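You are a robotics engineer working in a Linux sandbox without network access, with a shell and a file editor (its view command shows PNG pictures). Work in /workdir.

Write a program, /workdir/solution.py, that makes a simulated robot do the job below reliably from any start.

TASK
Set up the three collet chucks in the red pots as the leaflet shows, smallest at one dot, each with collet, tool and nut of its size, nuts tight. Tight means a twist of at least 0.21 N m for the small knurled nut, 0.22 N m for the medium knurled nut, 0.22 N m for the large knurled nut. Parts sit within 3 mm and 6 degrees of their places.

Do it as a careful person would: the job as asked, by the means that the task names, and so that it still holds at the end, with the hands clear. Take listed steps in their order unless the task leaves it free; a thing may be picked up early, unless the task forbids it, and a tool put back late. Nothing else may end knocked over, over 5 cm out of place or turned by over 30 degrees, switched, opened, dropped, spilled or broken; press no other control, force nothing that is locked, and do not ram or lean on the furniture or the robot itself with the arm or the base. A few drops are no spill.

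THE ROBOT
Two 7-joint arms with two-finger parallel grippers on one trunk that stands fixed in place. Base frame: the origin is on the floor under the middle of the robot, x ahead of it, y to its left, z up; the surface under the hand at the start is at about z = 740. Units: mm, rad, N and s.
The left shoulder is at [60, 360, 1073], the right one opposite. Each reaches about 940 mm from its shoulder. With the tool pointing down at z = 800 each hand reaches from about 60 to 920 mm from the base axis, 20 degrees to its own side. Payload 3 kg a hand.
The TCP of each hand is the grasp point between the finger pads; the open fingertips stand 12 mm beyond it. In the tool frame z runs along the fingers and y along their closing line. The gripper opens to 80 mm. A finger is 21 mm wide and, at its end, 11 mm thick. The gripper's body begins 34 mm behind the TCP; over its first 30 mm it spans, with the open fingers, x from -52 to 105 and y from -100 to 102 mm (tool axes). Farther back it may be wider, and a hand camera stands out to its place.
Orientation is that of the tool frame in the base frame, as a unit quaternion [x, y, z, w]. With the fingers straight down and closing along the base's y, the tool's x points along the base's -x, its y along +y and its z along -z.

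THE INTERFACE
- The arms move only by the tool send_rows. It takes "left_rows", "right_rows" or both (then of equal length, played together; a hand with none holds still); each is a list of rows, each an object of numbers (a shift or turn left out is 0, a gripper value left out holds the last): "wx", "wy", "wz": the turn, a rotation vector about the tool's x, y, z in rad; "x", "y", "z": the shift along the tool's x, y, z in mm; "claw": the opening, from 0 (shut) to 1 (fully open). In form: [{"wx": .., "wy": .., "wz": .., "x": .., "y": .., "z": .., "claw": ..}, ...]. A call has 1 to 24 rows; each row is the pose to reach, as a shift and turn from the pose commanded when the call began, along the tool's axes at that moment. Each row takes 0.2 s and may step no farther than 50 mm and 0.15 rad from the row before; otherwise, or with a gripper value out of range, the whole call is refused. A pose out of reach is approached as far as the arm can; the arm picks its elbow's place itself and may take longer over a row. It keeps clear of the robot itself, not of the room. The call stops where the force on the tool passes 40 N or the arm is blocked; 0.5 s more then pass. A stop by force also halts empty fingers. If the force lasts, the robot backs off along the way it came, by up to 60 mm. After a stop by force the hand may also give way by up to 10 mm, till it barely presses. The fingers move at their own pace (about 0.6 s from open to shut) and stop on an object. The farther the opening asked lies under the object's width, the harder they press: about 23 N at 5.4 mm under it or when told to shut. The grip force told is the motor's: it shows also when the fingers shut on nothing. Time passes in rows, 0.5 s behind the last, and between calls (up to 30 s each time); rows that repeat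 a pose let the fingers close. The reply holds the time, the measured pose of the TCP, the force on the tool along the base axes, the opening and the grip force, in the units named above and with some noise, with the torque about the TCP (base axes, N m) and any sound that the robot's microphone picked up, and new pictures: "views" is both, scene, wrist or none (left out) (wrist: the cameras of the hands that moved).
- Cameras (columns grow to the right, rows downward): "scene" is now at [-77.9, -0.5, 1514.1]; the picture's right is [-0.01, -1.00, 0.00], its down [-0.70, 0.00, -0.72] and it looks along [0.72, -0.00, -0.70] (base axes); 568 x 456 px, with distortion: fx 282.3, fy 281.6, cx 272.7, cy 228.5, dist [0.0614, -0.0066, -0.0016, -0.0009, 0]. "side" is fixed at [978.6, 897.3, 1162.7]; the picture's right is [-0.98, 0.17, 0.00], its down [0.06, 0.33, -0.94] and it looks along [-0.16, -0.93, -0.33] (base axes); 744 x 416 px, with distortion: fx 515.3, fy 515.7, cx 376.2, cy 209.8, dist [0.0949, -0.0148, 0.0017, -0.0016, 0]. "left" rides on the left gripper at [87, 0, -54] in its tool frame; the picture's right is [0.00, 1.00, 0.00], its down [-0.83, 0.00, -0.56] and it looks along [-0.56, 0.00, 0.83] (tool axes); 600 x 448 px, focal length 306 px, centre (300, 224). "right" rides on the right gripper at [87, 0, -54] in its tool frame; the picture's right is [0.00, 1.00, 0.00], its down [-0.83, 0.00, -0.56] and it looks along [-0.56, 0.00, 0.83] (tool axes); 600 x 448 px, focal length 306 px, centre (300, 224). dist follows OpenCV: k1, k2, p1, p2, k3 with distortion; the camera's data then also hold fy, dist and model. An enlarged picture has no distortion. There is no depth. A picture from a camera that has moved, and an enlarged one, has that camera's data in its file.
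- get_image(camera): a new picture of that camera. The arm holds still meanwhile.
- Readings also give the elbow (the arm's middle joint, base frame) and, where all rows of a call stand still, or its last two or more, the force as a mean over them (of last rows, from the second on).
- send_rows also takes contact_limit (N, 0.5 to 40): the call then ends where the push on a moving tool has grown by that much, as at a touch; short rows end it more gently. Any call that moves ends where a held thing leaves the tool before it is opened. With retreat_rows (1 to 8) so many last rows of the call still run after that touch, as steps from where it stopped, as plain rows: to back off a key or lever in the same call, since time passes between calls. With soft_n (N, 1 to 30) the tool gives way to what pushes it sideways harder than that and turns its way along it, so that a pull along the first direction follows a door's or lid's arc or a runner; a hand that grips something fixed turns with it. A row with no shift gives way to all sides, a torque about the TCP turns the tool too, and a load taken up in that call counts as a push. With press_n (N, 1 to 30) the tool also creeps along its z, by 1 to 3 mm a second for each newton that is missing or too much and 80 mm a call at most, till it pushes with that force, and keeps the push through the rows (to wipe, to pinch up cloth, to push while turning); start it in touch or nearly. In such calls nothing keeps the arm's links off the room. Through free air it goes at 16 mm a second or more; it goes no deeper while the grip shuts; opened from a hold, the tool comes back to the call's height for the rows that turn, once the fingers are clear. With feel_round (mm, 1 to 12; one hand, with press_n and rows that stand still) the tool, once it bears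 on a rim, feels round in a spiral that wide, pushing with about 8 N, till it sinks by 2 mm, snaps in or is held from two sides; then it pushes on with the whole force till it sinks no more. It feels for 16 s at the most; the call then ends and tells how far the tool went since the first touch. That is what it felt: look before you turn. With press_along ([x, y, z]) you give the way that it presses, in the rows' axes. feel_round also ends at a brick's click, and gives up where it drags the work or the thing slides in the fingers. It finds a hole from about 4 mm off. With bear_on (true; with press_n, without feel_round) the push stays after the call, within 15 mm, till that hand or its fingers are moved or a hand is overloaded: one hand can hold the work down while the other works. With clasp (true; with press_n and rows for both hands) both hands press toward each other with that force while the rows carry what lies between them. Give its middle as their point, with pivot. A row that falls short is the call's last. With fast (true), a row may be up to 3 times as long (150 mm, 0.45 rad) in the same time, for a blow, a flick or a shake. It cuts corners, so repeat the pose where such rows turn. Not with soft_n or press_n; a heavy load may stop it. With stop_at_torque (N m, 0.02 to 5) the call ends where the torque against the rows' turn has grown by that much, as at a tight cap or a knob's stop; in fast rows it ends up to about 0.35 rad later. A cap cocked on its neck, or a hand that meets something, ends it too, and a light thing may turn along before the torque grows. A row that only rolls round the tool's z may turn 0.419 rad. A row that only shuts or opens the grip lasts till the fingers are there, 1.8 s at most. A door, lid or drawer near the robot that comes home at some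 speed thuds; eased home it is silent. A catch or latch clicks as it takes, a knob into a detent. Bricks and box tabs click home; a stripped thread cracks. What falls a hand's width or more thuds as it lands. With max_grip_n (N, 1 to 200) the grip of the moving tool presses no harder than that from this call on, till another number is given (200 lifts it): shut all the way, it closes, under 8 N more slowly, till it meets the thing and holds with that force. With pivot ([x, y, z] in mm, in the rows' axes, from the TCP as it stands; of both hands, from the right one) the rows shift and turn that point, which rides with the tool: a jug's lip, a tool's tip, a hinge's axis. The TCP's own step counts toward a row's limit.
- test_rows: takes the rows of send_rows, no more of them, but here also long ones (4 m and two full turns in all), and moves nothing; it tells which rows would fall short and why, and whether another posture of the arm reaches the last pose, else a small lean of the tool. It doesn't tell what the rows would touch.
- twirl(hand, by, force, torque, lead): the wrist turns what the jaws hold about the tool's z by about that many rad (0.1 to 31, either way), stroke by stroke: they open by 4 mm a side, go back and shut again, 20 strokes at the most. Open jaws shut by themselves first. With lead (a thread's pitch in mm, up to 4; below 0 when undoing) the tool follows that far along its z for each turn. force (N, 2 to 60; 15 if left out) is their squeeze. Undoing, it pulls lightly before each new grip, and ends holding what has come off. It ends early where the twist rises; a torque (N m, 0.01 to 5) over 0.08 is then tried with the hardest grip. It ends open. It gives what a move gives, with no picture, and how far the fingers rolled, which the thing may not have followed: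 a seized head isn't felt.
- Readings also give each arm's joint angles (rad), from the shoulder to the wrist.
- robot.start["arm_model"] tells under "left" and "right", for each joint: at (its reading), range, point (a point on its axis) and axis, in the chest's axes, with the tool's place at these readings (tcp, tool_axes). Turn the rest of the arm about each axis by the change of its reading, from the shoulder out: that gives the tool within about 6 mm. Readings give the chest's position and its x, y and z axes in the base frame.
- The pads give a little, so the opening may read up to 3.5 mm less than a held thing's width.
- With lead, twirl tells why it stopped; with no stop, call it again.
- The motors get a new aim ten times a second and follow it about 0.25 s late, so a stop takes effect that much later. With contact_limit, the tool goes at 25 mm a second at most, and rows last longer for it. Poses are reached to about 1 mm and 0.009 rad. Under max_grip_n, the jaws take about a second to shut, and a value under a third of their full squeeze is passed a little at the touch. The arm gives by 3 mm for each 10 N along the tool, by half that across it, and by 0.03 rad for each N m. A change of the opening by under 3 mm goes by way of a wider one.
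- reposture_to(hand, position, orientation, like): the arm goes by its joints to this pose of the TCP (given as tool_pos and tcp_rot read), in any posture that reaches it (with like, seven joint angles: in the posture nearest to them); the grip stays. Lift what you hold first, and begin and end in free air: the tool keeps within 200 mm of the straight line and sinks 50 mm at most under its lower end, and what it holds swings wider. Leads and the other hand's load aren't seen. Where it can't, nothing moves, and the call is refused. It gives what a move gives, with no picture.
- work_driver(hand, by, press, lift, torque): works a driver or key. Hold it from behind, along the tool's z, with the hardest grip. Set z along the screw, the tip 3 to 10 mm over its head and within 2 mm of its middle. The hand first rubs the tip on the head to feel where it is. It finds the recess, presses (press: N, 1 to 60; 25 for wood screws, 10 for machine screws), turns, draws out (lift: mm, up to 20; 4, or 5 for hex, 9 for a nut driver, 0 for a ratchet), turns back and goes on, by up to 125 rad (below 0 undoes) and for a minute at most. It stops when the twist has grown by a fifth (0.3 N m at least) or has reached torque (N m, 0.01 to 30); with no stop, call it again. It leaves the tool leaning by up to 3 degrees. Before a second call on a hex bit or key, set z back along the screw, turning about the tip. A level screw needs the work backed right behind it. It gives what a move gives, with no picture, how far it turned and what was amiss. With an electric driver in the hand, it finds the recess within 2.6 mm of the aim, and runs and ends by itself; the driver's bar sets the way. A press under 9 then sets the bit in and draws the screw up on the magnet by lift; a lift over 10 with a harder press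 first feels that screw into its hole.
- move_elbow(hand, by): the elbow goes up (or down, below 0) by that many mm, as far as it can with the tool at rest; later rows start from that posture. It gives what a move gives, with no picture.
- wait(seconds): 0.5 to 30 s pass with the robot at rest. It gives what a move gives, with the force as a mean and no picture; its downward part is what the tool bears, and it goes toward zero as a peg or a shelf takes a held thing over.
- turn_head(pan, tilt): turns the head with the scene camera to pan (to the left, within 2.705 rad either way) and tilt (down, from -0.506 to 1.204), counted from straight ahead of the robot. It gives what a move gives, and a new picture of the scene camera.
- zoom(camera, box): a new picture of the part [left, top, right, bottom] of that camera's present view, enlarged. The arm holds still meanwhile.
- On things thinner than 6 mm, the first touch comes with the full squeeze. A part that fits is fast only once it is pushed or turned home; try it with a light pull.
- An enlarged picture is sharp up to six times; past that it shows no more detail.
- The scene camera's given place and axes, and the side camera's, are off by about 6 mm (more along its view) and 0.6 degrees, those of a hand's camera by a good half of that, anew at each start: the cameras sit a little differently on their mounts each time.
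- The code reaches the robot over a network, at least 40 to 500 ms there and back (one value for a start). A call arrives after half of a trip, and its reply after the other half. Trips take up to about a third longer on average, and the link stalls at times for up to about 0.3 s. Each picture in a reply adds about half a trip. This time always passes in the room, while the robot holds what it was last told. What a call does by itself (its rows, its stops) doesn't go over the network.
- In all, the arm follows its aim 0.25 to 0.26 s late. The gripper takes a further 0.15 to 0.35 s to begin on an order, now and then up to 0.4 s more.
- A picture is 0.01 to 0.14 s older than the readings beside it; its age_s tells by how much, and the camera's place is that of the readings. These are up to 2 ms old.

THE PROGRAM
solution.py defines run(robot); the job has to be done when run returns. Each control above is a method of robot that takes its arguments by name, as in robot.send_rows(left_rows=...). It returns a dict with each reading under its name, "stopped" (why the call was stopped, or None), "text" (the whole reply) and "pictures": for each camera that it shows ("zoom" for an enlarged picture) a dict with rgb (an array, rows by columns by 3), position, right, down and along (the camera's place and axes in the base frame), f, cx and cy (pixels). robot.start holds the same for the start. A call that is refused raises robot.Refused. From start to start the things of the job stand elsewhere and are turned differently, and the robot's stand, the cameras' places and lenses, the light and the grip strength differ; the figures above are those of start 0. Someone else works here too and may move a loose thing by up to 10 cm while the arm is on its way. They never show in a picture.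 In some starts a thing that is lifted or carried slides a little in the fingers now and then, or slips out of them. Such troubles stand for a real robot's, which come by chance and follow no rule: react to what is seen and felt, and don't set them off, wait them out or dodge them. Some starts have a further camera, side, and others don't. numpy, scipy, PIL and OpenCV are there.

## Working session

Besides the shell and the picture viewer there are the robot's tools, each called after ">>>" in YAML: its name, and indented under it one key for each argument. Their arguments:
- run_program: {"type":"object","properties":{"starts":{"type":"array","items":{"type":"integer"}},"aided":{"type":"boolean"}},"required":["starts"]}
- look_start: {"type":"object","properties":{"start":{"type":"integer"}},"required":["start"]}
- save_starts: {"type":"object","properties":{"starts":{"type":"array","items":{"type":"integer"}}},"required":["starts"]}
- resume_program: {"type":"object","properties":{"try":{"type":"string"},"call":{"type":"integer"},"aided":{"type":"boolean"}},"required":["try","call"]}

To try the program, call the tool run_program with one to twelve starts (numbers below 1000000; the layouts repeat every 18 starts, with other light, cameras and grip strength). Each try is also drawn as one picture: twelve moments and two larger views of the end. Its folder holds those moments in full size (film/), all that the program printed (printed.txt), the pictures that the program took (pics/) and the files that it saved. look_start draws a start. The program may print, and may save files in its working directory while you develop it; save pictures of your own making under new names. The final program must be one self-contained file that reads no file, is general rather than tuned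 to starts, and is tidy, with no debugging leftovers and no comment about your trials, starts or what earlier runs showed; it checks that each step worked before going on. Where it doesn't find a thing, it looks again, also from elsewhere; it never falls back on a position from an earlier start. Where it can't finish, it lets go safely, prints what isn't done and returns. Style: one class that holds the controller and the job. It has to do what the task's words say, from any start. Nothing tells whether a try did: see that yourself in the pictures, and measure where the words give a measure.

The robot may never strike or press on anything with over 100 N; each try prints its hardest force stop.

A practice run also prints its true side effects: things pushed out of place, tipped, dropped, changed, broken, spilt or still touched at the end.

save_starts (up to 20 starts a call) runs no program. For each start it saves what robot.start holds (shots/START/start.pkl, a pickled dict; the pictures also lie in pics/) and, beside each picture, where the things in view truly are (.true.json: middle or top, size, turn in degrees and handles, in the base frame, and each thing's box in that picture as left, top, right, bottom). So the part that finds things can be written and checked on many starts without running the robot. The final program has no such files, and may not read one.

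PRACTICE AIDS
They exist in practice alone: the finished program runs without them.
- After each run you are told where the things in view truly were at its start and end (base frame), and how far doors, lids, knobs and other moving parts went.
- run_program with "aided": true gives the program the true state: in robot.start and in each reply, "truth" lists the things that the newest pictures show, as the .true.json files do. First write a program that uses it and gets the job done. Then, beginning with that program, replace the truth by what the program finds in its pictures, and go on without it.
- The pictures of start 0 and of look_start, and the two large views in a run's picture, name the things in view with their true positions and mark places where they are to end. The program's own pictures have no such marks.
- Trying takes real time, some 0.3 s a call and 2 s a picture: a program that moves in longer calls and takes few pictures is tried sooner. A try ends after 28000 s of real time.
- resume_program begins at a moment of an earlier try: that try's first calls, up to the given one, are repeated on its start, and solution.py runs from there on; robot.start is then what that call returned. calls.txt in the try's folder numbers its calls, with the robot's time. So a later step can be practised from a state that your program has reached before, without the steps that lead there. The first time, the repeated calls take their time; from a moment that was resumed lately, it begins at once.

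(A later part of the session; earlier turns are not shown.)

```bash
cd /workdir && cat src/d_parts.py
```

```text
    # ---------------------------------------------------------------- finding parts

    @staticmethod
    def cells(points):
        cell = np.round((points[..., :2] - CORNER) / CELL).astype(int)
        return np.clip(cell[..., 1], 0, GRID[0] - 1), np.clip(cell[..., 0], 0, GRID[1] - 1)

    @staticmethod
    def middle(part, pose=None):
        pose = pose or part.pose
        return pose.foot + pose.axis * (np.mean(FLANGE) if part.kind == 'chuck' else part.shape.length / 2)

    @staticmethod
    def lying_tilt(part):
        """The tilt at which a part lies on a level surface."""
        (r, z), tilts = part.shape.skin.T, np.radians(np.arange(70, 90.1, .5))[:, None]
        return tilts[(np.cos(tilts) * (part.shape.length * .45 - z) + np.sin(tilts) * r).max(1).argmin(), 0]

    def rest_pose(self, part, place, height, tilt=0., azimuth=0.):
        """The pose with the part's middle over a place and its lowest point at a height."""
        r, z = part.shape.skin.T
        pose = Record(foot=np.zeros(3), axis=tilted(tilt, azimuth))
        pose.foot = np.r_[place[:2] - self.middle(part, pose)[:2],
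                          TABLE + height - (z * np.cos(tilt) - r * np.sin(tilt)).min()]
        return pose

    def scan(self, views, part, poses, spread, step):
        """Slides each pose over the table to where it meets the most edges; the best come first."""
        steps = np.arange(-spread, spread + .1, step)
        shifts, tried = np.array([(x, y, 0) for x in steps for y in steps]), []
        for pose in poses:
            found, total = self.support(views, lambda view: self.outline(view, part.shape, pose), shifts)
            merit = found - .15 * total
            tried.append(Record(foot=pose.foot + shifts[merit.argmax()], axis=pose.axis, merit=merit.max()))
        return sorted(tried, key=lambda pose: -pose.merit)

    def settle(self, stages, part, pose, rests=True):
        """Polishes a pose from coarse views to fine; one that rests leaves its rest only if that fits much better."""
        level, free = np.diag([4, 4, 4, .1, .1, .1])[[0, 1, 5]], pose
        for views in stages:
            pose = self.polish(views, part.shape, pose, level, (1.6, 1.))
            free = self.polish(views, part.shape, free, np.diag([4, 4, 4, .1, .1, .1]), (1.6, 1.))
        moved = np.linalg.norm(free.axis - pose.axis) > .04 or abs(free.foot[2] - pose.foot[2]) > 1.5
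        return free if free.match > pose.match + (.04 if rests else 0) and (moved or not rests) else pose

    def identify(self, stages, parts, place):
        """For each of some parts of one kind, its best pose near a place."""
        kind, found = parts[0].kind, []
        height, tilts = float(self.heights[self.cells(place)]), (0, np.pi)[:1 + (kind in ('collet', 'nut'))]
        if kind in RACKS and np.linalg.norm(self.holes[kind] - place, axis=1).min() < 10:
            height = RACKS[kind].floor
        for part in parts:
            in_pot = np.linalg.norm(self.pots - place, axis=1).min() < 12
            heights = SEAT_TOP[kind] - part.shape.length + np.array([-6, -3, 0, 3, 7, 12, 18]) if in_pot else [height]
            poses = [self.rest_pose(part, place, h, tilt) for h in heights for tilt in tilts[:1 if in_pot else 2]]
            found.append([self.settle(stages[1:], part, pose, not in_pot)
                          for pose in self.scan(stages[1], part, poses, 2 if in_pot else 10, .8)[:2]])
        if max(pose.match for poses in found for pose in poses) < PLAIN[kind]:
            part = parts[len(parts) // 2]
            poses = [self.rest_pose(part, place, height, self.lying_tilt(part) - raised, azimuth)
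                     for raised in (0, .25, .5, .75)[:4 if kind == 'chuck' else 2]
                     for azimuth in np.radians(np.arange(0, 360, 8))]
            for rough in self.scan(stages[0], part, poses, 18, 1.8)[:4]:
                tilt, azimuth = np.arccos(rough.axis[2]), np.arctan2(rough.axis[1], rough.axis[0])
                for other, poses in zip(parts, found):
                    pose = self.rest_pose(other, self.middle(part, rough), height,
                                          tilt + self.lying_tilt(other) - self.lying_tilt(part), azimuth)
                    poses.append(self.settle(stages, other, self.scan(stages[0], other, [pose], 4, 1)[0]))
        return [max(poses, key=lambda pose: pose.merit) for poses in found]

    def find_slots(self, views, pose):
        """The azimuth of the slots in the flange of a standing chuck."""
        mouth, steps = np.sqrt(FLANGE_RADIUS ** 2 - SLOT_HALF_WIDTH ** 2), (np.arange(6)[:, None] + .5) / 6
        low, high = FLANGE
        lines = [((SLOT_FLOOR, -SLOT_HALF_WIDTH, high), (SLOT_FLOOR, SLOT_HALF_WIDTH, high))]
        for side in (-SLOT_HALF_WIDTH, SLOT_HALF_WIDTH):
            lines += [((SLOT_FLOOR, side, high), (mouth, side, high)), ((mouth, side, low), (mouth, side, high))]
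        notch = np.vstack([a + (np.subtract(b, a)) * steps for a, b in lines])
        along = np.vstack([np.subtract(b, a) / 6 + 0 * steps for a, b in lines])
        arc = np.linspace(-.28, .28, 6)
        gone = FLANGE_RADIUS * heading(arc) + UP * high, 2.7 * heading(arc + np.pi / 2)
        upright = turn(np.cross(UP, pose.axis))

        def found(azimuth, points, tangents):
            frames = [upright @ turn(UP * (azimuth + half)) for half in (0, np.pi)]
            points, tangents = (np.vstack([p @ frame.T for frame in frames]) for p in (points, tangents))
            return self.support(views, lambda view: (pose.foot + points, tangents))[0][0]

        azimuths = np.radians(np.arange(0, 180, 1.))
        score = np.array([found(azimuth, notch, along) - found(azimuth, *gone) for azimuth in azimuths])
        near = azimuths[score.argmax()] + np.radians(np.arange(-2.5, 2.6, .25))
        weight = np.array([max(found(azimuth, notch, along), 0) for azimuth in near]) ** 6
        return near @ weight / weight.sum()

    def snap(self, hand, box=None):
        """A picture from a hand at rest, whole or enlarged, its camera placed by the reading of the TCP."""
        self.call('wait', seconds=.5)
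        reply = self.call('zoom', camera=hand, box=box) if box else self.call('get_image', camera=hand)
        picture = dict(reply['pictures']['zoom' if box else hand])
        axes = np.stack([picture[key] for key in ('right', 'down', 'along')], 1)
        picture['position'] = self.tool(hand)[0] + axes @ (CAMERA_AT @ CAMERA_AXES)
        return picture

    def survey(self):
        """Wide pictures of the table from both hands."""
        views = []
        for hand in HANDS:
            self.go(hand, self.stance(hand) + RISE * max(PARK[2] - self.stance(hand)[2], 0))
        for hand, side in HANDS.items():
            for x, y, yaw, lean in SURVEY:
                pose = yaw * side, np.radians(lean)
                self.travel(hand, np.r_[(x, y * side, SURVEY_HEIGHT) - attitude(*pose) @ CAMERA_AT, pose], gap=80)
                views.append(self.view(hand, self.snap(hand)))
        self.paint(views)
        return views

    def find_spots(self, views):
        """Notes where the colours say that parts may be, the likeliest of each kind first."""
        free = self.bench & ~self.leaflet
        table = free & (self.ground == 0)
        seeds = [('chuck', self.peaks(self.vote(views, 'dark', 62) * free, 20, .45)),
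                 ('collet', self.peaks(self.vote(views, 'gold', 16) * free, 7, .35)),
                 ('tool', self.holes['tool']),
                 ('nut', self.peaks(self.vote(views, 'dark', 14) * table, 13, .5)),
                 ('chuck', self.peaks(self.vote(views, 'dark', 26) * table, 18, .3))]
        self.spots = []
        self.chart()
        spots = []
        for kind, places in seeds:
            for place in places:
                if self.explained(place):
                    continue
                floor = RACKS[kind].floor if kind in RACKS and self.ground[self.cells(place)] > PLATE[2] else 0
                fits = [(self.scan(views, part, [self.rest_pose(part, place, floor)], 4.5, 1.5)[0], part.shape)
                        for part in self.parts.values() if part.kind == kind]
                pose, shape = max(fits, key=lambda fit: fit[0].merit)
                spots.append(Record(kind=kind, place=place, pose=pose, shape=shape))
        self.spots = sorted(spots, key=lambda spot: -spot.pose.merit)
        self.chart()

    def explained(self, place):
        """Whether a known part stands or lies at a place."""
        for part in self.parts.values():
            if part.pose:
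                offset = place - part.pose.foot[:2]
                along = np.clip(offset @ part.pose.axis[:2] / max(1 - part.pose.axis[2] ** 2, 1e-6), 0, part.shape.length)
                if np.linalg.norm(offset - along * part.pose.axis[:2]) < part.shape.radius + 3:
                    return True
        return False

    def vantage(self, spot, slant, hands=HANDS, unlike=(), distances=(190., 270.)):
        """A hand and a stance from which its camera sees a spot at a slant, best from a new direction."""
        yaw, lean, distance = (a.ravel() for a in np.meshgrid(YAWS, (0, .3, -.25), distances))
        eyes = spot + distance[:, None] * tilted(slant, yaw + np.pi)
        ring = spot + 12 * heading(YAWS[::3])
        cost = abs(lean) * 2 + (distance - distances[0]) / 60 + sum(1 + np.cos(yaw - other) for other in unlike)
        cost += 6 * (1 - np.array([self.in_sight(ring, eye).mean() for eye in eyes]))
        cost[abs(slant + lean - CAMERA_PITCH + .16) > .32] = np.inf
        choices = []
        for hand in hands:
            stances = np.c_[eyes - attitude(yaw, lean) @ CAMERA_AT, yaw, lean]
            total = cost + self.strain(hand, stances)
            away = abs(stances - self.stance(hand))
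            total += away[:, 3] * .5 + np.linalg.norm(away[:, :3], axis=1) / 400 + self.parked(hand)
            total[self.headroom(hand, stances, 80., WIDE) < 0] = np.inf
            choices += [(total[i], hand, stances[i]) for i in np.flatnonzero(np.isfinite(total))]
        for _, hand, stance in sorted(choices, key=lambda choice: choice[0])[:8]:
            if self.reachable(hand, stance):
                return hand, stance
        raise Trouble('no place to look from')

    def shoot(self, hand, spot, extent):
        """An enlarged picture round a spot, as views from coarse to fine."""
        place, axes = self.tool(hand)
        *across, depth = ((spot - place) @ axes - CAMERA_AT) @ CAMERA_AXES
        pixel = np.array(across) * CAMERA_FOCAL / depth + PICTURE / 2
        half = PICTURE / 2 * np.clip(extent * CAMERA_FOCAL / depth / (PICTURE[1] / 2), 1 / 6, 1)
        pixel = np.clip(pixel, half, PICTURE - half)
        picture = self.snap(hand, [round(v) for v in (*pixel - half, *pixel + half)])
        return [self.view(hand, picture, self.state[f'{hand}_finger_gap'], max(picture['f'] / depth / density, 1))
                for density in (.8, 1.6, 3.4)]

    def inspect(self, spot, parts):
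        """Looks closely at a spot from two sides, and gives the shots and the best pose there for each part."""
        self.chart(parts[0] if len(parts) == 1 else None)
        shots, yaws = [], []
        for slant in (.7, .25):
            hand, stance = self.vantage(spot, slant, unlike=yaws)
            self.travel(hand, stance, gap=80)
            shots.append(self.shoot(hand, spot, parts[-1].shape.length * .55 + 22))
            yaws.append(stance[3])
        return shots, self.identify(list(zip(*shots)), parts, spot[:2])

    def calibrate(self):
        """Surveys the table, sets the cameras right and finds the fixtures."""
        views = self.first_survey = self.survey()
        self.match_features(views)
        self.find_pots(views)
        self.refine_mounts(views)
        self.find_fixtures(views)
        self.find_spots(views)
        close = []
        for hand in reversed(HANDS):
            yaws = []
            for slant in (.7, .25, .7, .25):
                hand, stance = self.vantage(np.r_[self.pots[1], TABLE + POT_TOP + 15], slant, [hand], yaws)
                self.travel(hand, stance)
                close.append(self.shoot(hand, np.r_[self.pots[1], TABLE + POT_TOP / 2], 115)[-1])
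                yaws.append(stance[3])
        self.refine_mounts(views + close)
        self.read_dots(close)

    def accept(self, part, pose, shots):
        part.pose, part.shots = pose, shots
        pose.slots = None
        if part.kind == 'chuck' and pose.axis[2] > .99:
            pose.slots = self.find_slots([shot[-1] for shot in shots], pose)

    def try_spots(self, kind):
        """Inspects the noted spots until all parts of a kind are known."""
        for spot in [spot for spot in self.spots if spot.kind == kind]:
            lost = [part for part in self.parts.values() if part.kind == kind and not part.pose]
            if lost and not self.explained(spot.place):
                height = self.middle(lost[0], spot.pose)[2]
                shots, poses = self.inspect(np.r_[spot.place, height], lost)
                part, pose = max(zip(lost, poses), key=lambda fit: fit[1].merit)
                if pose.match > SEEN[kind]:
                    self.accept(part, pose, shots)
        self.spots = [spot for spot in self.spots if spot.kind != kind and not self.explained(spot.place)]

    def look_again(self, part):
        """Inspects a part where it is thought to be; it is lost if it is not seen there."""
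        shots, (pose,) = self.inspect(self.middle(part), [part])
        if pose.match > SEEN[part.kind]:
            self.accept(part, pose, shots)
        else:
            part.pose = None
```

```bash
cd /workdir && cat src/e_move.py src/f_plan.py
```

```text
    # ---------------------------------------------------------------- moving

    def call(self, name, **arguments):
        reply = getattr(self.robot, name)(**arguments)
        self.state.update({key: value for key, value in reply.items() if key.startswith(tuple(HANDS))})
        return reply

    def tool(self, hand):
        """The measured place and axes of a hand's TCP."""
        return (np.array(self.state[f'{hand}_tool_pos'], float),
                Rotation.from_quat(self.state[f'{hand}_tcp_rot']).as_matrix())

    def stance(self, hand):
        """The measured pose as x, y, z, yaw and lean, the yaw counted the way the wrist is wound."""
        place, axes = self.tool(hand)
        yaw = np.arctan2(-axes[0, 1], axes[1, 1])
        wound = self.bearing(hand, place) + HANDS[hand] * self.state[f'{hand}_joint angles'][6]
        return np.r_[place, wound + wrap(yaw - wound), np.arctan2(axes[2, 0], -axes[2, 2])]

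    @staticmethod
    def bearing(hand, places):
        return np.arctan2(places[..., 1] - SHOULDER[1] * HANDS[hand], places[..., 0] - SHOULDER[0])

    def rows(self, hand, stances):
        place, axes = self.tool(hand)
        shifts = (stances[:, :3] - place) @ axes
        turns = Rotation.from_matrix(axes.T @ attitude(stances[:, 3], stances[:, 4])).as_rotvec()
        for before, vector in zip(turns, turns[1:]):
            if np.linalg.norm(vector - before) > np.pi:
                vector -= 2 * np.pi * unit(vector)
        return [dict(zip(('x', 'y', 'z', 'wx', 'wy', 'wz'), map(float, row))) for row in np.c_[shifts, turns]]

    @staticmethod
    def spaced(corners, step, angle):
        """Stances along a line through corners, at most step and angle apart."""
        stances = []
        for a, b in zip(corners, corners[1:]):
            count = max(np.linalg.norm(b[:3] - a[:3]) / step, np.linalg.norm(b[3:] - a[3:]) / angle, 1)
            stances += list(np.linspace(a, b, int(np.ceil(count - 1e-6)) + 1)[1:])
        return np.array(stances)

    def follow(self, hand, *corners, step=42., gap=None, **options):
        """Moves through stances and gives the reason for a stop, if there was one."""
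        stances = self.spaced([self.stance(hand), *corners], step, .13)
        for part in np.array_split(stances, np.ceil(len(stances) / 22)):
            rows = self.rows(hand, part)
            if gap is not None:
                rows[0]['claw'] = min(gap / 80, 1.)
            stopped = self.call('send_rows', **{f'{hand}_rows': rows}, **options)['stopped']
            if stopped:
                return stopped
        return None

    def go(self, hand, *corners, **options):
        """Moves through free air."""
        stopped = self.follow(hand, *corners, **options)
        if stopped or np.linalg.norm(self.tool(hand)[0] - corners[-1][:3]) > 12:
            raise Trouble(f'the {hand} hand did not get through: {stopped or "out of reach"}')

    def trim(self, hand, stance, tolerance=.3):
        """Takes out what error a move has left."""
        for _ in range(3):
            error = self.stance(hand) - stance
            if np.linalg.norm(error[:2]) < tolerance and np.linalg.norm(error[3:]) < .012:
                break
            self.go(hand, stance)

    def grip(self, hand, gap):
        self.call('send_rows', **{f'{hand}_rows': [{'claw': min(gap / 80, 1.)}]})
        return self.state[f'{hand}_finger_gap']

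    def route(self, hand, start, goal, load=None):
        """Corners of a way that rises just enough to clear everything between two stances."""
        line = np.vstack([start, self.spaced([start, goal], 20., .065)])
        needed = line[:, 2] - self.headroom(hand, line, 80., WIDE, load)
        needed[[0, -1]] = np.maximum(needed[[0, -1]], line[[0, -1], 2])
        needed = np.maximum.reduce([needed, np.r_[needed[1:], 0], np.r_[0, needed[:-1]]])
        line[:, 2] = np.minimum(np.maximum.accumulate(needed), np.maximum.accumulate(needed[::-1])[::-1])
        return [*line[:-1:2], line[-1], goal]

    def make_way(self, hand):
        for other in HANDS:
            if other != hand and not self.parked(other):
                self.park(other)

    def travel(self, hand, goal, load=None, **options):
        self.make_way(hand)
        self.go(hand, *self.route(hand, self.stance(hand), goal, load), **options)

    @staticmethod
    def parking(hand):
        return np.r_[PARK * (1, HANDS[hand], 1), -.6 * HANDS[hand], 0]

    def parked(self, hand):
        return np.linalg.norm(self.stance(hand)[:3] - self.parking(hand)[:3]) < 30

    def park(self, hand):
        self.go(hand, *self.route(hand, self.stance(hand), self.parking(hand)))

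    def reachable(self, hand, *stances):
        """Whether the arm can get from where it is to each of these stances in turn, over the top."""
        self.make_way(hand)
        corners = [self.stance(hand)]
        for stance in stances:
            height = max(corners[-1][2], stance[2])
            corners += [np.r_[corners[-1][:2], height, corners[-1][3:]], np.r_[stance[:2], height, stance[3:]], stance]
        way = self.spaced(corners, 400., .9)
        return 'fall short' not in self.call('test_rows', **{f'{hand}_rows': self.rows(hand, way[:24])})['text']

    # ---------------------------------------------------------------- room for the arm

    def chart(self, part=None, counts=(True, True, True)):
        """Draws up the height maps: one of what may hide a part, and one each for the fingers, hand and arm.

        counts tells for which of the three the part itself is in the way.
        """
        def add(heights, things):
            heights = heights.copy()
            for thing in things:
                if thing and thing.pose:
                    points = placed(thing.shape.cloud, thing.pose)
                    np.maximum.at(heights, self.cells(points), (points[:, 2] - TABLE).astype(np.float32))
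            return heights

        self.heights = add(self.ground, [other for other in self.parts.values() if other is not part])
        rest = add(self.heights, self.spots)
        whole = add(rest, [part])
        self.layers, self.widened = [whole if count else rest for count in counts], {}

    def height_near(self, layer, radius, points):
        if (layer, radius) not in self.widened:
            disc = cv2.getStructuringElement(cv2.MORPH_ELLIPSE, (2 * round(radius / CELL) + 1,) * 2)
            self.widened[layer, radius] = cv2.dilate(self.layers[layer], disc)
        return TABLE + self.widened[layer, radius][self.cells(points)]

    @staticmethod
    def posture(hand, stances):
        """The wrist centre, forearm direction, wrist bend and wrist roll of an arm that has its elbow up."""
        axes, shoulder = attitude(stances[:, 3], stances[:, 4]), SHOULDER * (1, HANDS[hand], 1)
        z = axes[..., 2]
        flange = stances[:, :3] - WRIST_BACK * z
        wrist = flange - WRIST_ASIDE * unit((flange - shoulder) * (1, 1, 0))
        for _ in range(3):
            ray = wrist - shoulder
            span, level = np.linalg.norm(ray, axis=1), unit(ray * (1, 1, 0))
            corner = np.arccos(np.clip((span ** 2 + FOREARM ** 2 - UPPER_ARM ** 2) / (2 * span * FOREARM), -1, 1))
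            pitch = (np.arcsin(unit(ray)[:, 2]) - corner - FOREARM_KINK)[:, None]
            forearm = level * np.cos(pitch) + UP * np.sin(pitch)
            bend = np.arccos((forearm * z).sum(1))
            aside = unit(forearm - z * np.cos(bend)[:, None])
            wrist = flange - WRIST_ASIDE * aside
        roll = HANDS[hand] * np.arctan2(-(aside * axes[..., 1]).sum(1), -(aside * axes[..., 0]).sum(1))
        middle = np.mean(ROLL_RANGE)
        return Record(wrist=wrist, flange=flange, forearm=forearm, bend=bend, roll=middle + wrap(roll - middle),
                      span=np.linalg.norm(wrist - shoulder, axis=1),
                      flipped=((UP * np.cos(pitch) - level * np.sin(pitch)) * z).sum(1) > 0)

    def strain(self, hand, stances):
        """How awkward each stance is for the arm (infinite if out of reach); winds the yaws the wrist's way."""
        arm = self.posture(hand, stances)
        wound = self.bearing(hand, stances) + HANDS[hand] * arm.roll
        stances[:, 3] = wound + wrap(stances[:, 3] - wound)
        play = np.minimum(arm.roll - ROLL_RANGE[0], ROLL_RANGE[1] - arm.roll)
        strain = (np.maximum(arm.span - 660, 0) / 40) ** 2 + np.maximum(.6 - play, 0) * 2 + \
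            np.maximum(.7 - arm.bend, 0) * 3 + 3 * arm.flipped
        return np.where((arm.span < 712) & (arm.span > 230) & (play > .12) & (arm.bend > .25), strain, np.inf)

    def headroom(self, hand, stances, gap, margins, load=None):
        """How far each stance could sink before the fingers, hand, load or arm come too near anything."""
        axes, arm = attitude(stances[:, 3], stances[:, 4]), self.posture(hand, stances)
        finger = self.finger + (0, gap / 2, 0)
        body = self.body if load is None else np.vstack([self.body, load])
        joints = [arm.flange + axes[..., 2] * 40, arm.flange - axes[..., 2] * 30, (arm.flange + arm.wrist) / 2,
                  *(arm.wrist - arm.forearm * along for along in range(0, 300, 60))]
        clouds = [stances[:, None, :3] + points @ axes.transpose(0, 2, 1)
                  for points in (np.vstack([finger, finger * (1, -1, 1)]), body)]
        clouds.append(np.concatenate([joint[:, None] + self.bowl for joint in joints], 1))
        return np.min([(cloud[..., 2] - above - self.height_near(layer, aside, cloud)).min(1)
                       for layer, (cloud, (aside, above)) in enumerate(zip(clouds, margins))], 0)

    # ---------------------------------------------------------------- choosing grasps

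    def seat(self, part):
        """The pose in which a part is to be let go: on the axis of the part or pot that takes it."""
        place = self.pots[part.size]
        if part.kind != 'chuck':
            below = self.parts['collet' if part.kind == 'tool' else 'chuck', part.size]
            place = (below.pose.foot + below.pose.axis * below.shape.length)[:2]
        return Record(foot=np.r_[place, TABLE + SEAT_TOP[part.kind] - part.shape.length], axis=UP,
                      slots=self.row + np.pi / 2 if part.kind == 'chuck' else None)

    def options(self, part, pose, leeway=None, keyed=False):
        """The ways to hold a part at a pose, as lists of (cost, stance, gap), by the hold that they make.

        The hand may stay higher by leeway; without one, by as much as leaves the part between the pads.
        A keyed hold also fixes where the chuck's slots are in the hand.
        """
        tilt, azimuth = np.arccos(np.clip(pose.axis[2], -1, 1)), np.arctan2(pose.axis[1], pose.axis[0])
        if np.sin(tilt) < .12:
            ways = [(yaw + (pose.slots if keyed else 0), np.pi * (tilt > 1), i % 12 if keyed else None)
                    for i, yaw in enumerate(YAWS)]
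        else:
            ways = [(azimuth, tilt, None), (azimuth + np.pi, -tilt, None)]
        found = {}
        for hand, (number, (height, width, least, most)) in itertools.product(HANDS, enumerate(part.grips)):
            holds = [(slant, key, yaw, wrap(np.radians(slant) + tipped)) for yaw, tipped, key in ways
                     for slant in range(-175, 181, 5) if least <= abs(slant) <= most]
            holds = [hold for hold in holds if -.9 < hold[3] < 1.25]
            if not holds:
                continue
            yaw, lean = np.array([hold[2:] for hold in holds]).T
            stances = np.c_[pose.foot + pose.axis * height - PAD_AHEAD * attitude(yaw, lean)[..., 2], yaw, lean]
            costs = self.strain(hand, stances) + 2 * abs(lean) + .4 * number
            limit = np.full(len(holds), leeway) if leeway else (
                PAD_HALF * (np.cos(lean) + abs(np.sin(lean))) - 2.5 if np.sin(tilt) > .5 else
                np.full(len(holds), 2. + 6 * number))
            usable, gaps = np.flatnonzero(np.isfinite(costs)), np.full(len(holds), width + 8)
            if len(usable):
                rise = np.maximum(-self.headroom(hand, stances[usable], width + 8, CLOSE), 0)
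                stances[usable, 2] += rise
                costs[usable] += .2 * rise + 1.2
                usable = usable[rise <= limit[usable]]
            if len(usable):
                roomy = usable[self.headroom(hand, stances[usable], width + 16, ROOMY) > -.01]
                costs[roomy] -= 1.2
                gaps[roomy] += 8
            for i in usable:
                found.setdefault((hand, number, *holds[i][:2]), []).append((costs[i], stances[i], gaps[i]))
        return found

    def clearings(self):
        """Free places on the table, well away from everything and in reach of both arms if possible."""
        room = cv2.distanceTransform((self.bench & (self.layers[0] == 0)).astype(np.uint8), cv2.DIST_L2, 5) * CELL
        far = np.maximum(*[np.hypot(*self.local(Record(at=SHOULDER[:2] * (1, side), yaw=0))) for side in (1, -1)])
        worth = (np.minimum(room, 110) - .25 * np.maximum(far - 640, 0) + 100) * (room > 45)
        places = []
        for _ in range(3):
            places.append(CORNER + CELL * np.array(cv2.minMaxLoc(worth)[3]))
            worth[np.hypot(*self.local(Record(at=places[-1], yaw=0))) < 110] = 0
        return places

    def layovers(self, part):
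        """Poses on the table from which a part can be gripped anew, each with the ways to put it so and to take it."""
        lying, stops = self.lying_tilt(part), []
        for place in self.clearings():
            rests = [[(lying + extra, azimuth) for extra in (0, -.3, .3, .45)] for azimuth in YAWS[::2]]
            if part.kind in ('collet', 'nut'):
                rests.append([(0, 0)])
            for rest in rests:
                poses = [self.rest_pose(part, place, 0, *way) for way in rest]
                puts = [(pose, self.options(part, pose, 6.), 4 * abs(way[0] - rest[0][0]))
                        for pose, way in zip(poses, rest)]
                stops.append(Record(puts=puts, takes=self.options(part, poses[0]), onward=np.inf))
        return stops

    @staticmethod
    def cheapest(takes, puts):
        """The least cost of a move by one of some holds to one of some targets."""
        return min((min(way[0] for way in takes[hold]) + min(way[0] for way in ways[hold]) + extra
                    for _, ways, extra in puts for hold in ways if hold in takes), default=np.inf)

    def plan(self, part):
        """The next move of a part: straight to its seat if that is easy, else by way of the table."""
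        seat, keyed = self.seat(part), part.kind == 'chuck' and part.pose.slots is not None
        self.chart(part, (False, True, True))
        takes = {**self.options(part, part.pose), **(self.options(part, part.pose, keyed=True) if keyed else {})}
        self.chart(part, (False, False, False))
        finals = [(seat, self.options(part, seat, EARLY[part.kind], seat.slots is not None), 0)]
        if part.kind == 'chuck' and not (keyed and self.at_pot(part)):
            on_keys = Record(foot=seat.foot + UP * KEY_HEIGHT, axis=UP)
            finals.append((on_keys, self.options(part, on_keys, EARLY[part.kind]), MOVE_COST))
        puts = finals
        if self.cheapest(takes, finals) > MOVE_COST + 3:
            stops = self.layovers(part)
            for _ in range(2):
                for stop in stops:
                    stop.onward = self.cheapest(stop.takes, puts) + MOVE_COST
                puts = finals + [(pose, ways, extra + stop.onward) for stop in stops if np.isfinite(stop.onward)
                                 for pose, ways, extra in stop.puts]
        moves = []
        for target, ways, extra in puts:
            for hold in ways.keys() & takes.keys():
                now, idle = self.stance(hold[0]), .5 * self.parked(hold[0])
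                moves += [Record(hand=hold[0], grip=part.grips[hold[1]], target=target, take=take, put=put,
                                 open=opening, release=release,
                                 cost=first + second + extra + idle + .1 * (abs(take[3] - now[3]) + abs(put[3] - take[3])))
                          for first, take, opening in takes[hold] for second, put, release in ways[hold]]
        for move in sorted(moves, key=lambda move: move.cost)[:25]:
            if self.reachable(move.hand, move.take, move.put + RISE * 50, move.put):
                return move
        raise Trouble(f'no way was found to grip the {part.name}')

    def at_pot(self, part, pose=None):
        return np.linalg.norm(self.middle(part, pose)[:2] - self.pots[part.size]) < 8
```

```bash
cd /workdir && cat src/g_job.py src/z_debug.py; cat dev/lib.py; cat dev/u8.py
```

```text
    # ---------------------------------------------------------------- handling

    def relative(self, hand, pose):
        place, axes = self.tool(hand)
        return Record(foot=(pose.foot - place) @ axes, axis=pose.axis @ axes)

    def absolute(self, hand, hold):
        place, axes = self.tool(hand)
        return Record(foot=place + axes @ hold.foot, axis=axes @ hold.axis)

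    def take(self, part, move):
        """Grips a part, after a last look from just above it, and gives its pose in the hand."""
        hand, width = move.hand, move.grip[1]
        self.chart(part)
        lift = max(-self.headroom(hand, move.take[None], 80., ROOMY)[0], 40.)
        self.travel(hand, move.take + RISE * lift, gap=80)
        shot = self.shoot(hand, self.middle(part), part.shape.length * .55 + 22)
        seen = self.polish(shot[1:2], part.shape, part.pose, 4 * np.eye(6)[:2], (4., 2.))
        seen = self.polish(shot[2:], part.shape, seen, 4 * np.eye(6)[:2], (1.6, 1.))
        shift = seen.foot - part.pose.foot
        if seen.match < .6 * part.pose.match or np.linalg.norm(shift) > 2:
            raise Trouble(f'the {part.name} is no longer where it was')
        stance = move.take + np.r_[shift, 0, 0] / 2
        self.go(hand, stance + RISE * lift, gap=move.open)
        self.trim(hand, stance + RISE * lift, 1.)
        if self.follow(hand, stance + RISE * 3, step=5., contact_limit=6):
            raise Trouble(f'the hand met something beside the {part.name}')
        self.follow(hand, stance, contact_limit=4)
        if self.tool(hand)[0][2] > stance[2] + 2.5:
            raise Trouble(f'the hand did not get down to the {part.name}')
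        self.carrying = Record(hand=hand, back=stance)
        gap = self.grip(hand, 0)
        if not width - 4.2 < gap < width + 1.5:
            raise Trouble(f'the fingers closed to {gap} mm on the {part.name}')
        hold = self.relative(hand, Record(foot=part.pose.foot + shift / 2, axis=part.pose.axis))
        hold.foot[1] = hold.axis[1] = 0
        return hold

    def check_hold(self, part, move, hold):
        """The pose of a part in the hand, as the hand's camera shows it; it may have slid."""
        hand = move.hand
        if not move.grip[1] - 5 < self.state[f'{hand}_finger_gap']:
            raise Trouble(f'the {part.name} has left the fingers')
        pose, axes = self.absolute(hand, hold), self.tool(hand)[1]
        shot = self.shoot(hand, pose.foot + pose.axis * part.shape.length / 2, part.shape.length * .45 + 16)
        freedom = np.zeros((4, 6))
        freedom[:3, :3], freedom[3, 3:] = axes.T * [[1], [.3], [1]], axes[:, 1] * .03
        pads, slid = pose.foot + pose.axis * move.grip[0], []
        for angle in np.radians(np.arange(-24, 25, 2)):
            swing = turn(axes[:, 1] * angle)
            swung = Record(foot=pads + swing @ (pose.foot - pads), axis=swing @ pose.axis)
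            shifts = np.array([along * swung.axis + aside * np.cross(axes[:, 1], swung.axis)
                               for along in np.arange(-14, 5.1, 1) for aside in np.arange(-5, 5.1, 1)])
            found, total = self.support(shot[1:2], lambda view: self.outline(view, part.shape, swung), shifts)
            merit = found / total - .003 * np.linalg.norm(shifts, axis=1) - .1 * abs(angle)
            slid.append(Record(foot=swung.foot + shifts[merit.argmax()], axis=swung.axis, merit=merit.max()))
        kept = self.polish(shot[2:], part.shape, pose, freedom * .08, (1.6, 1.))
        slid = max(slid, key=lambda pose: pose.merit)
        for view in shot[1:]:
            slid = self.polish([view], part.shape, slid, freedom, (1.6, 1.))
        self.note_hold(part, shot, pose, kept, slid)
        return self.relative(hand, slid if slid.match > kept.match + .06 else kept)

    def stance_for(self, move, hold):
        """The stance that brings a held part to the move's target, its yaw as planned."""
        yaw, axis = move.put[3], move.target.axis
        lean = wrap(np.arctan2(hold.axis[0], -hold.axis[2]) + np.arctan2(axis @ heading(yaw), axis[2]))
        return np.r_[move.target.foot - attitude(yaw, lean) @ hold.foot, yaw, lean]

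    def insert(self, part, move, hold):
        """Lowers a held part into its seat from just above; tells whether it went in."""
        hand, depth = move.hand, ENTRY[part.kind](part.size)
        for _ in range(3):
            hold = self.check_hold(part, move, hold)
            stance = self.stance_for(move, hold)
            self.go(hand, stance + RISE * (depth + 4))
            self.trim(hand, stance + RISE * (depth + 4))
            self.follow(hand, stance - RISE * 2, step=5., contact_limit=8 if part.kind == 'chuck' else 4)
            if self.tool(hand)[0][2] - stance[2] > 9 and part.kind != 'chuck':
                self.call('send_rows', **{f'{hand}_rows': [{'z': 0.}] * 3}, press_n=6, feel_round=4,
                          press_along=list(-self.tool(hand)[1][2]))
                if self.tool(hand)[0][2] - stance[2] > 3:
                    self.follow(hand, np.r_[self.stance(hand)[:2], stance[2] - 2, stance[3:]], step=5., contact_limit=4)
            if self.tool(hand)[0][2] - stance[2] < 9:
                return True
            self.go(hand, np.r_[self.stance(hand)[:2], stance[2] + depth + 15, stance[3:]], step=10.)
        return False

    def handle(self, part):
        """Makes one move with a part and looks where it has come to."""
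        move = self.plan(part)
        hand, to_seat = move.hand, self.at_pot(part, move.target)
        hold = self.take(part, move)
        self.chart(part, (False, False, False))
        if part.kind == 'chuck' and to_seat and self.at_pot(part) and abs(move.put[4] - move.take[4]) < .02:
            stance = self.stance_for(move, hold)
            self.go(hand, self.stance(hand) + RISE * 3)
            self.go(hand, np.r_[stance[:2], self.tool(hand)[0][2], stance[3:]])
            self.follow(hand, stance - RISE * 2, step=3., contact_limit=8)
        else:
            self.go(hand, self.stance(hand) + RISE * 30, step=10.)
            above = ENTRY[part.kind](part.size) + 20 if to_seat else 30
            self.travel(hand, self.stance_for(move, hold) + RISE * above, placed(part.shape.cloud[::12], hold))
            if to_seat:
                if not self.insert(part, move, hold):
                    raise Trouble(f'the {part.name} did not go in')
            else:
                self.follow(hand, self.stance_for(move, self.check_hold(part, move, hold)) - RISE * 2,
                            step=5., contact_limit=4)
        part.pose = Record(foot=move.target.foot, axis=move.target.axis)
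        self.let_go(hand, move.release)
        self.look_again(part)

    def let_go(self, hand, gap):
        self.grip(hand, gap)
        self.carrying = None
        self.go(hand, self.stance(hand) + RISE * 45, step=15.)

    def rise_of(self, part):
        """How far a part in its pot stands above its seat; None if it is elsewhere or awry."""
        if part.pose and part.pose.axis[2] > np.cos(np.radians(5)):
            top, seat = part.pose.foot + part.pose.axis * part.shape.length, self.seat(part)
            if np.linalg.norm(top[:2] - seat.foot[:2]) < 2.5:
                return top[2] - TABLE - SEAT_TOP[part.kind]
        return None

    def tighten(self, part):
        """Screws down a nut that sits on its thread until the twist is reached."""
        self.chart(part, (False, True, True))
        centre = np.r_[self.seat(part).foot[:2], TABLE + SEAT_TOP['nut'] + 4.5]
        hand = min(HANDS, key=lambda hand: np.linalg.norm(centre - SHOULDER * (1, HANDS[hand], 1)))
        start = np.r_[centre, self.bearing(hand, centre) + HANDS[hand] * np.mean(ROLL_RANGE), 0]
        start[2] += min(self.rise_of(part), 0)
        self.travel(hand, start + RISE * 45, gap=part.grips[0][1] + 14)
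        self.trim(hand, start + RISE * 45, 1.)
        if self.follow(hand, start, step=5., contact_limit=5):
            raise Trouble(f'the hand met something over the {part.name}')
        self.trim(hand, start)
        tight = False
        for _ in range(5):
            reply = self.call('twirl', hand=hand, by=31, lead=THREAD_PITCH, torque=TWIST)
            if reply['stopped']:
                tight = 'torque asked' in reply['stopped']
                break
        self.go(hand, self.stance(hand) + RISE * 45, step=15.)
        self.look_again(part)
        rise = self.rise_of(part)
        part.done = tight and rise is not None and abs(rise + NUT_TRAVEL) < 1.8

    def advance(self, part):
        """Takes the next step with a part whose pose is known."""
        rise = self.rise_of(part)
        if part.kind == 'nut' and rise is not None and rise < 2.5:
            self.tighten(part)
        else:
            self.handle(part)
            rise = self.rise_of(part)
            part.done = part.kind != 'nut' and rise is not None and abs(rise) < 2

    def recover(self, part):
        """Gets the hands clear after a step went wrong, putting back what is held."""
        if self.carrying:
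            hand, back = self.carrying.hand, self.carrying.back
            if self.state[f'{hand}_finger_gap'] > 2:
                self.chart(part, (False, False, False))
                self.follow(hand, *self.route(hand, self.stance(hand) + RISE * 50, back + RISE * 50))
                self.follow(hand, back, step=5., contact_limit=4)
            self.grip(hand, self.state[f'{hand}_finger_gap'] + 10)
            self.carrying = None
        for hand in HANDS:
            if self.tool(hand)[0][2] < TABLE + 200:
                self.follow(hand, self.stance(hand) + RISE * 60, step=15.)

    def search(self, kind):
        """Finds the lost parts of a kind, with a new survey if the noted spots do not hold them."""
        self.try_spots(kind)
        if not all(part.pose for part in self.parts.values() if part.kind == kind):
            self.find_spots(self.survey())
            self.try_spots(kind)

    def work(self):
        self.calibrate()
        for kind in KINDS:
            parts = [part for part in self.parts.values() if part.kind == kind]
            while not all(part.done for part in parts):
                part = min((part for part in parts if not part.done), key=lambda part: part.tries)
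                if part.tries >= 6:
                    raise Trouble(f'the {part.name} could not be set up')
                try:
                    if not all(other.pose for other in parts):
                        self.search(kind)
                    if not part.pose:
                        raise Trouble(f'the {part.name} was not found')
                    self.advance(part)
                    part.tries += .3
                except Trouble as trouble:
                    print(f'{trouble}; trying again')
                    part.tries += 1
                    self.recover(part)
                    if part.pose:
                        self.look_again(part)

    def run(self):
        try:
            self.work()
        except (Trouble, self.robot.Refused) as trouble:
            print(f'Giving up: {trouble}')
        self.chart()
        for hand in HANDS:
            self.park(hand)
        missing = [part.name for part in self.parts.values() if not part.done]
        print('Not done: ' + ', '.join(missing) if missing else 'All three chucks are set up.')

    def note_hold(self, *a):
        pass


def run(robot):
    Fitter(robot).run()


# ======================================================================= DEBUG (dev only)
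import pickle, time, traceback
NAMES={'chuck':['small collet chuck','medium collet chuck','large collet chuck'],'collet':[s+' gold collet' for s in SIZES],'tool':['black twist drill','silver edge finder','grey spot drill'],'nut':[s+' knurled nut' for s in SIZES]}
np.set_printoptions(linewidth=200,suppress=True,precision=2)
LIMIT=1100
class Dbg(Fitter):
    n=0; truth={}; t=0; k=0
    def log(s,*a): print(f'[{s.n} {s.t:.0f}s]',*a,flush=True)
    def call(s,name,**a):
        if s.t>LIMIT: raise RuntimeError('time limit')
        r=super().call(name,**a); s.n+=1; s.t=r.get('time_s',s.t)
        if r.get('truth'): s.truth={t['name']:t for t in r['truth']}
        if name=='test_rows':
            if 'fall short' in r['text']: s.log('TEST',r['text'][:150])
        elif r.get('stopped') or name=='twirl' or 'feel_round' in a:
            h=a.get('hand') or [k for k in a if k.endswith('_rows')][0][:-5]
            s.log('  ',name,'feel' if 'feel_round' in a else '',str(r['stopped'])[:50],r[h+'_tool_pos'],r[h+'_contact_force'],r[h+'_finger_gap'],r['text'].split('head pan')[-1][25:300].replace('\n',' '))
        return r
    def err(s,part,pose):
        t=s.truth.get(NAMES[part.kind][part.size]); c=pose.foot+pose.axis*part.shape.length/2
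        o=f'{c} tilt {np.degrees(np.arccos(np.clip(pose.axis[2],-1,1))):.1f} m {getattr(pose,"match",0):.2f}'
        if t: o+=f' ERR {(c-t["centre"]).round(1)} ttilt {t["tilt"]}'
        if getattr(pose,'slots',None) is not None: o+=f' slots {np.degrees(pose.slots):.1f}'+(f' true {(t["yaw"]+90)%180}' if t else '')
        return o
    def dump(s,tag,**d):
        s.k+=1
        d.update(mount=s.mount,pots=s.pots,holes=s.holes,row=s.row,truth=s.truth,heights=s.heights.astype(np.float16),poses={k:p.pose for k,p in s.parts.items()})
        import gzip; pickle.dump(d,gzip.open(f'd{s.n:03d}_{tag}.pkl.gz','wb',1))
    def pics(s,shots): return [(v[0].hand,{k:x for k,x in v[0].picture.items()},v[0].gap) for v in shots]
    def refine_mounts(s,views):
        if len(views)==12: return super().refine_mounts(views)
        s.log('pre',s.pots.ravel(),*[m*[1,1,1,57,57,57] for m in s.mount.values()])
        s.dump('calib',views=s.pics([[v] for v in views]),weight=s.mount_weight,ground=s.ground,bench=s.bench,leaflet=s.leaflet,spots=[(p.kind,p.place,p.pose) for p in s.spots])
        super().refine_mounts(views)
        s.log('cal',s.pots.ravel(),*[m*[1,1,1,57,57,57] for m in s.mount.values()])
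    def read_dots(s,v):
        super().read_dots(v); s.log('dots',s.pots.ravel(),np.array(list(s.marks.values())).round().astype(int).reshape(3,3,2).transpose(2,0,1).tolist())
    def find_spots(s,v):
        super().find_spots(v); s.log('spots',' '.join(f'{p.kind[:2]}({p.place[0]:.0f},{p.place[1]:.0f}){p.pose.merit:.0f}' for p in s.spots))
    def inspect(s,spot,parts):
        t=time.process_time(); shots,poses=super().inspect(spot,parts)
        s.dump('insp',spot=spot,keys=[(p.kind,p.size) for p in parts],shots=s.pics(shots),fits=poses)
        s.log('insp',parts[0].kind,spot.round(),' '.join(f'{p.size}:{q.match:.2f}/{q.merit:.0f}' for p,q in zip(parts,poses)),f'cpu {time.process_time()-t:.1f}')
        return shots,poses
    def accept(s,part,pose,shots):
        super().accept(part,pose,shots); s.log(' =',part.name,s.err(part,pose))
    def plan(s,part):
        t=time.process_time(); m=super().plan(part)
        s.log('PLAN',part.name,m.hand,m.grip[0],m.take,m.put,m.open,m.release,f'cost {m.cost:.1f} cpu {time.process_time()-t:.1f}'); return m
    def take(s,part,move):
        h=super().take(part,move); s.log(' took',s.state[move.hand+'_finger_gap'],s.stance(move.hand)-move.take,h.foot,h.axis); return h
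    def note_hold(s,part,shot,pose,kept,slid):
        s.dump('hold',key=(part.kind,part.size),shots=s.pics([shot]),fits=[pose,kept,slid],tool=s.tool(shot[0].hand))
        s.log(' hold dead',s.err(part,pose)); s.log('      kept',s.err(part,kept)); s.log('      slid',s.err(part,slid))
    def let_go(s,hand,gap):
        s.log(' let go at',s.stance(hand)); super().let_go(hand,gap)
def run(robot):
    d=Dbg(robot)
    try: d.run()
    except Exception as e: print(traceback.format_exc() if 'time limit' not in str(e) else 'TIME')
    print('\n'*0+'.'*0+' '*2100); print('END',d.n,d.t,''.join('+' if p.done else '-' for p in d.parts.values()))
import sys,glob,gzip,pickle,time,types,numpy as np,cv2
sys.path.insert(0,'/workdir'); sys.path.insert(0,'/workdir/dev')
import sol
from sol import *
np.set_printoptions(linewidth=200,suppress=True,precision=2)
NAMES={'chuck':['small collet chuck','medium collet chuck','large collet chuck'],'collet':[s+' gold collet' for s in SIZES],'tool':['black twist drill','silver edge finder','grey spot drill'],'nut':[s+' knurled nut' for s in SIZES]}
def ld(f): return pickle.load(gzip.open(f))
def new():
    return Fitter(types.SimpleNamespace(start={}))
def calib(run):
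    d=ld(glob.glob(f'/workdir/runs/{run}/d*_calib.pkl.gz')[0]); F=new()
    F.mount,F.mount_weight=d['mount'],d['weight']
    for k in ('pots','holes','row','ground','bench','leaflet'): setattr(F,k,d[k])
    F.chart()
    return F,[F.view(*v) for v in d['views']],d
def stages(F,h,p,gap,spot):
    depth=(spot-np.array(p['position']))@np.array(p['along'])
    return [F.view(h,p,gap,max(p['f']/depth/q,1)) for q in (.8,1.6,3.4)]
def crop(F,view,shape,pose,half=None,size=320,edges=False,pts=None):
    c=pose.foot+pose.axis*shape.length/2; eye,ax=view.eye,view.axes
    half=half or shape.length*.5+shape.radius*.7
    h=view.f*half/((c-eye)@ax[:,2]); u=F.project(view,c); k=size/(2*h)
    M=np.array([[k,0,size/2-k*u[0]],[0,k,size/2-k*u[1]]])
    src=view.rgb[...,::-1] if not edges else cv2.cvtColor((np.hypot(view.edges[...,0],view.edges[...,1])*255).clip(0,255).astype(np.uint8),cv2.COLOR_GRAY2BGR)
    im=cv2.warpAffine(np.ascontiguousarray(src),M,(size,size),flags=cv2.INTER_CUBIC)
    if not edges: im=(255*(im/255.)**.7).astype(np.uint8)
    if pts is not False:
        P=F.outline(view,shape,pose)[0] if pts is None else pts
        for q in F.project(view,P)*k+M[:,2]: cv2.circle(im,(int(q[0]*8),int(q[1]*8)),7,(0,255,0) if not edges else (0,0,255),-1,cv2.LINE_AA,3)
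    return im
def sheet(ims,cols,f='/workdir/tmp/a.png'):
    ims=list(ims)
    while len(ims)%cols: ims.append(0*ims[0])
    cv2.imwrite(f,np.vstack([np.hstack(ims[i:i+cols]) for i in range(0,len(ims),cols)]))
def ringmap(F,items,rs,zs,shape=None):
    """items: (view,pose). mean edge support of circles (r,z): far half and near half"""
    out=np.zeros((2,len(zs),len(rs))); cnt=np.zeros(2)
    for v,pose in items:
        s=v.eye-pose.foot; t=unit(s-(s@pose.axis)*pose.axis); n=np.cross(pose.axis,t)
        for half,angs in enumerate((np.radians(np.linspace(80,280,30)),np.radians(np.linspace(-80,80,24)))):
            rad=np.cos(angs)[:,None]*t+np.sin(angs)[:,None]*n; tan=np.cross(pose.axis,rad)
            P=pose.foot+zs[:,None,None,None]*pose.axis+rs[None,:,None,None]*rad
            u=F.project(v,P); d=unit(F.project(v,P+.1*tan)-u); f=F.sample(v.edges,u.reshape(len(zs),-1,2)).reshape(*u.shape[:3],3)
            out[half]+=(f[...,0]*(d[...,1]**2-d[...,0]**2)-f[...,1]*2*d[...,0]*d[...,1]).mean(2); cnt[half]+=1
    return out/cnt[:,None,None]
def ringpeaks(M,rs,zs,least=.2):
    for nm,m in zip(('far','near'),M):
        m=m.astype(np.float32); i,j=np.nonzero((m>=cv2.dilate(m,np.ones((13,7))))&(m>least)); o=np.argsort(-zs[i])
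        print('  ',nm,' '.join(f'({rs[b]:.1f},{zs[a]:.1f}){m[a,b]*100:.0f}' for a,b in zip(i[o],j[o])))
def cases(pattern):
    for run in sorted(glob.glob('/workdir/runs/'+pattern)):
        c=ld(glob.glob(run+'/d*_calib.pkl.gz')[0])
        for f in sorted(glob.glob(run+'/d*_insp.pkl.gz')):
            d=ld(f); F=new(); F.mount=d['mount']
            for k in ('ground','bench','leaflet'): setattr(F,k,c[k])
            for k in ('pots','holes','row'): setattr(F,k,d[k])
            for k,p in d['poses'].items(): F.parts[k].pose=p
            d['name']=f[14:-12]; yield F,d
def getstages(F,d): return list(zip(*[stages(F,*s,d['spot']) for s in d['shots']]))
import os
def recal(run):
    F,V,d=calib(run); F.refine_mounts(V); F.read_dots(V[12:]); pickle.dump((F.mount,F.pots,F.row),open(f'/workdir/tmp/m_{run}.pkl','wb')); return F
_cases=cases
def cases(pattern):
    for F,d in _cases(pattern):
        f=f'/workdir/tmp/m_{d["name"].split("/")[0]}.pkl'
        if os.path.exists(f): F.mount,F.pots,F.row=pickle.load(open(f,'rb'))
        yield F,d
from lib import *
rng=np.random.default_rng(int(sys.argv[2]) if len(sys.argv)>2 else 0); R={}
for F,d in cases(sys.argv[1]):
    key=d['keys'][0]; t=d['truth'][NAMES[key[0]][key[1]]]; F.chart(); st=getstages(F,d)
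    place=d['spot'][:2]+rng.uniform(-5,5,2)*(key[0]!='tool')
    parts=[F.parts[key[0],i] for i in range(3)]; t0=time.process_time(); P=F.identify(st,parts,place); dt=time.process_time()-t0
    p=P[key[1]]; e=p.foot+p.axis*parts[key[1]].shape.length/2-t['centre']; tl=np.degrees(np.arccos(p.axis[2]))
    o=[q for q in P if q is not p]; best=max(P,key=lambda q:q.merit) is p
    junk=max(q.match for k in ('chuck','nut') if k!=key[0] for q in F.identify(st,[F.parts[k,i] for i in range(3)],place)) if 'j' in sys.argv else 0
    R.setdefault(key,[]).append(f"{d['name'][9:-5]}:{p.match*100:.0f}/{max(q.match for q in o)*100:.0f}"+(f"/j{junk*100:.0f}" if junk else '')+('' if best else ' WRONG')+(f' e{e.round(1)} t{tl:.0f}/{t["tilt"]}' if abs(e).max()>1 or abs(tl-t['tilt'])>2 or t['tilt']>3 else '')+f' {dt:.0f}s'*(dt>2))
    if key[0]=='chuck' and t['tilt']<3: R[key][-1]+=f" s{wrap(np.degrees(F.find_slots(st[2],p))-t['yaw']-90,180):.1f}"
for k,v in R.items(): print(k,' | '.join(v))
```

```bash
cd /workdir/dev && cat u9.py; ls ../runs | tail -30
```

```text
from lib import *
ims=[]
for F,d in cases('017_start[48]'):
    key=d['keys'][0]; t=d['truth'][NAMES[key[0]][key[1]]]
    if (d['name'][9],key) not in (('8',('chuck',2)),('4',('chuck',1)),('8',('chuck',1))): continue
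    F.chart(); st=getstages(F,d); part=F.parts[key]; p=F.identify(st,[part],d['spot'][:2])[0]
    for v in st[2]:
        q=Record(foot=p.foot+UP*10,axis=UP)
        ims+=[crop(F,v,part.shape,q,half=36,size=380,pts=False),crop(F,v,part.shape,q,half=36,size=380,pts=False,edges=True)]
sheet(ims,4)
009_start2
009_start3
009_start4
009_start5
009_start6
009_start7
009_start8
010_start10
010_start12
010_start14
010_start16
010_start9
011_start1
011_start13
011_start3
012_start1
012_start3
012_start4
012_start9
013_start3
014_start9
015_start9
016_start3
016_start9
017_start0
017_start11
017_start17
017_start4
017_start7
017_start8
```

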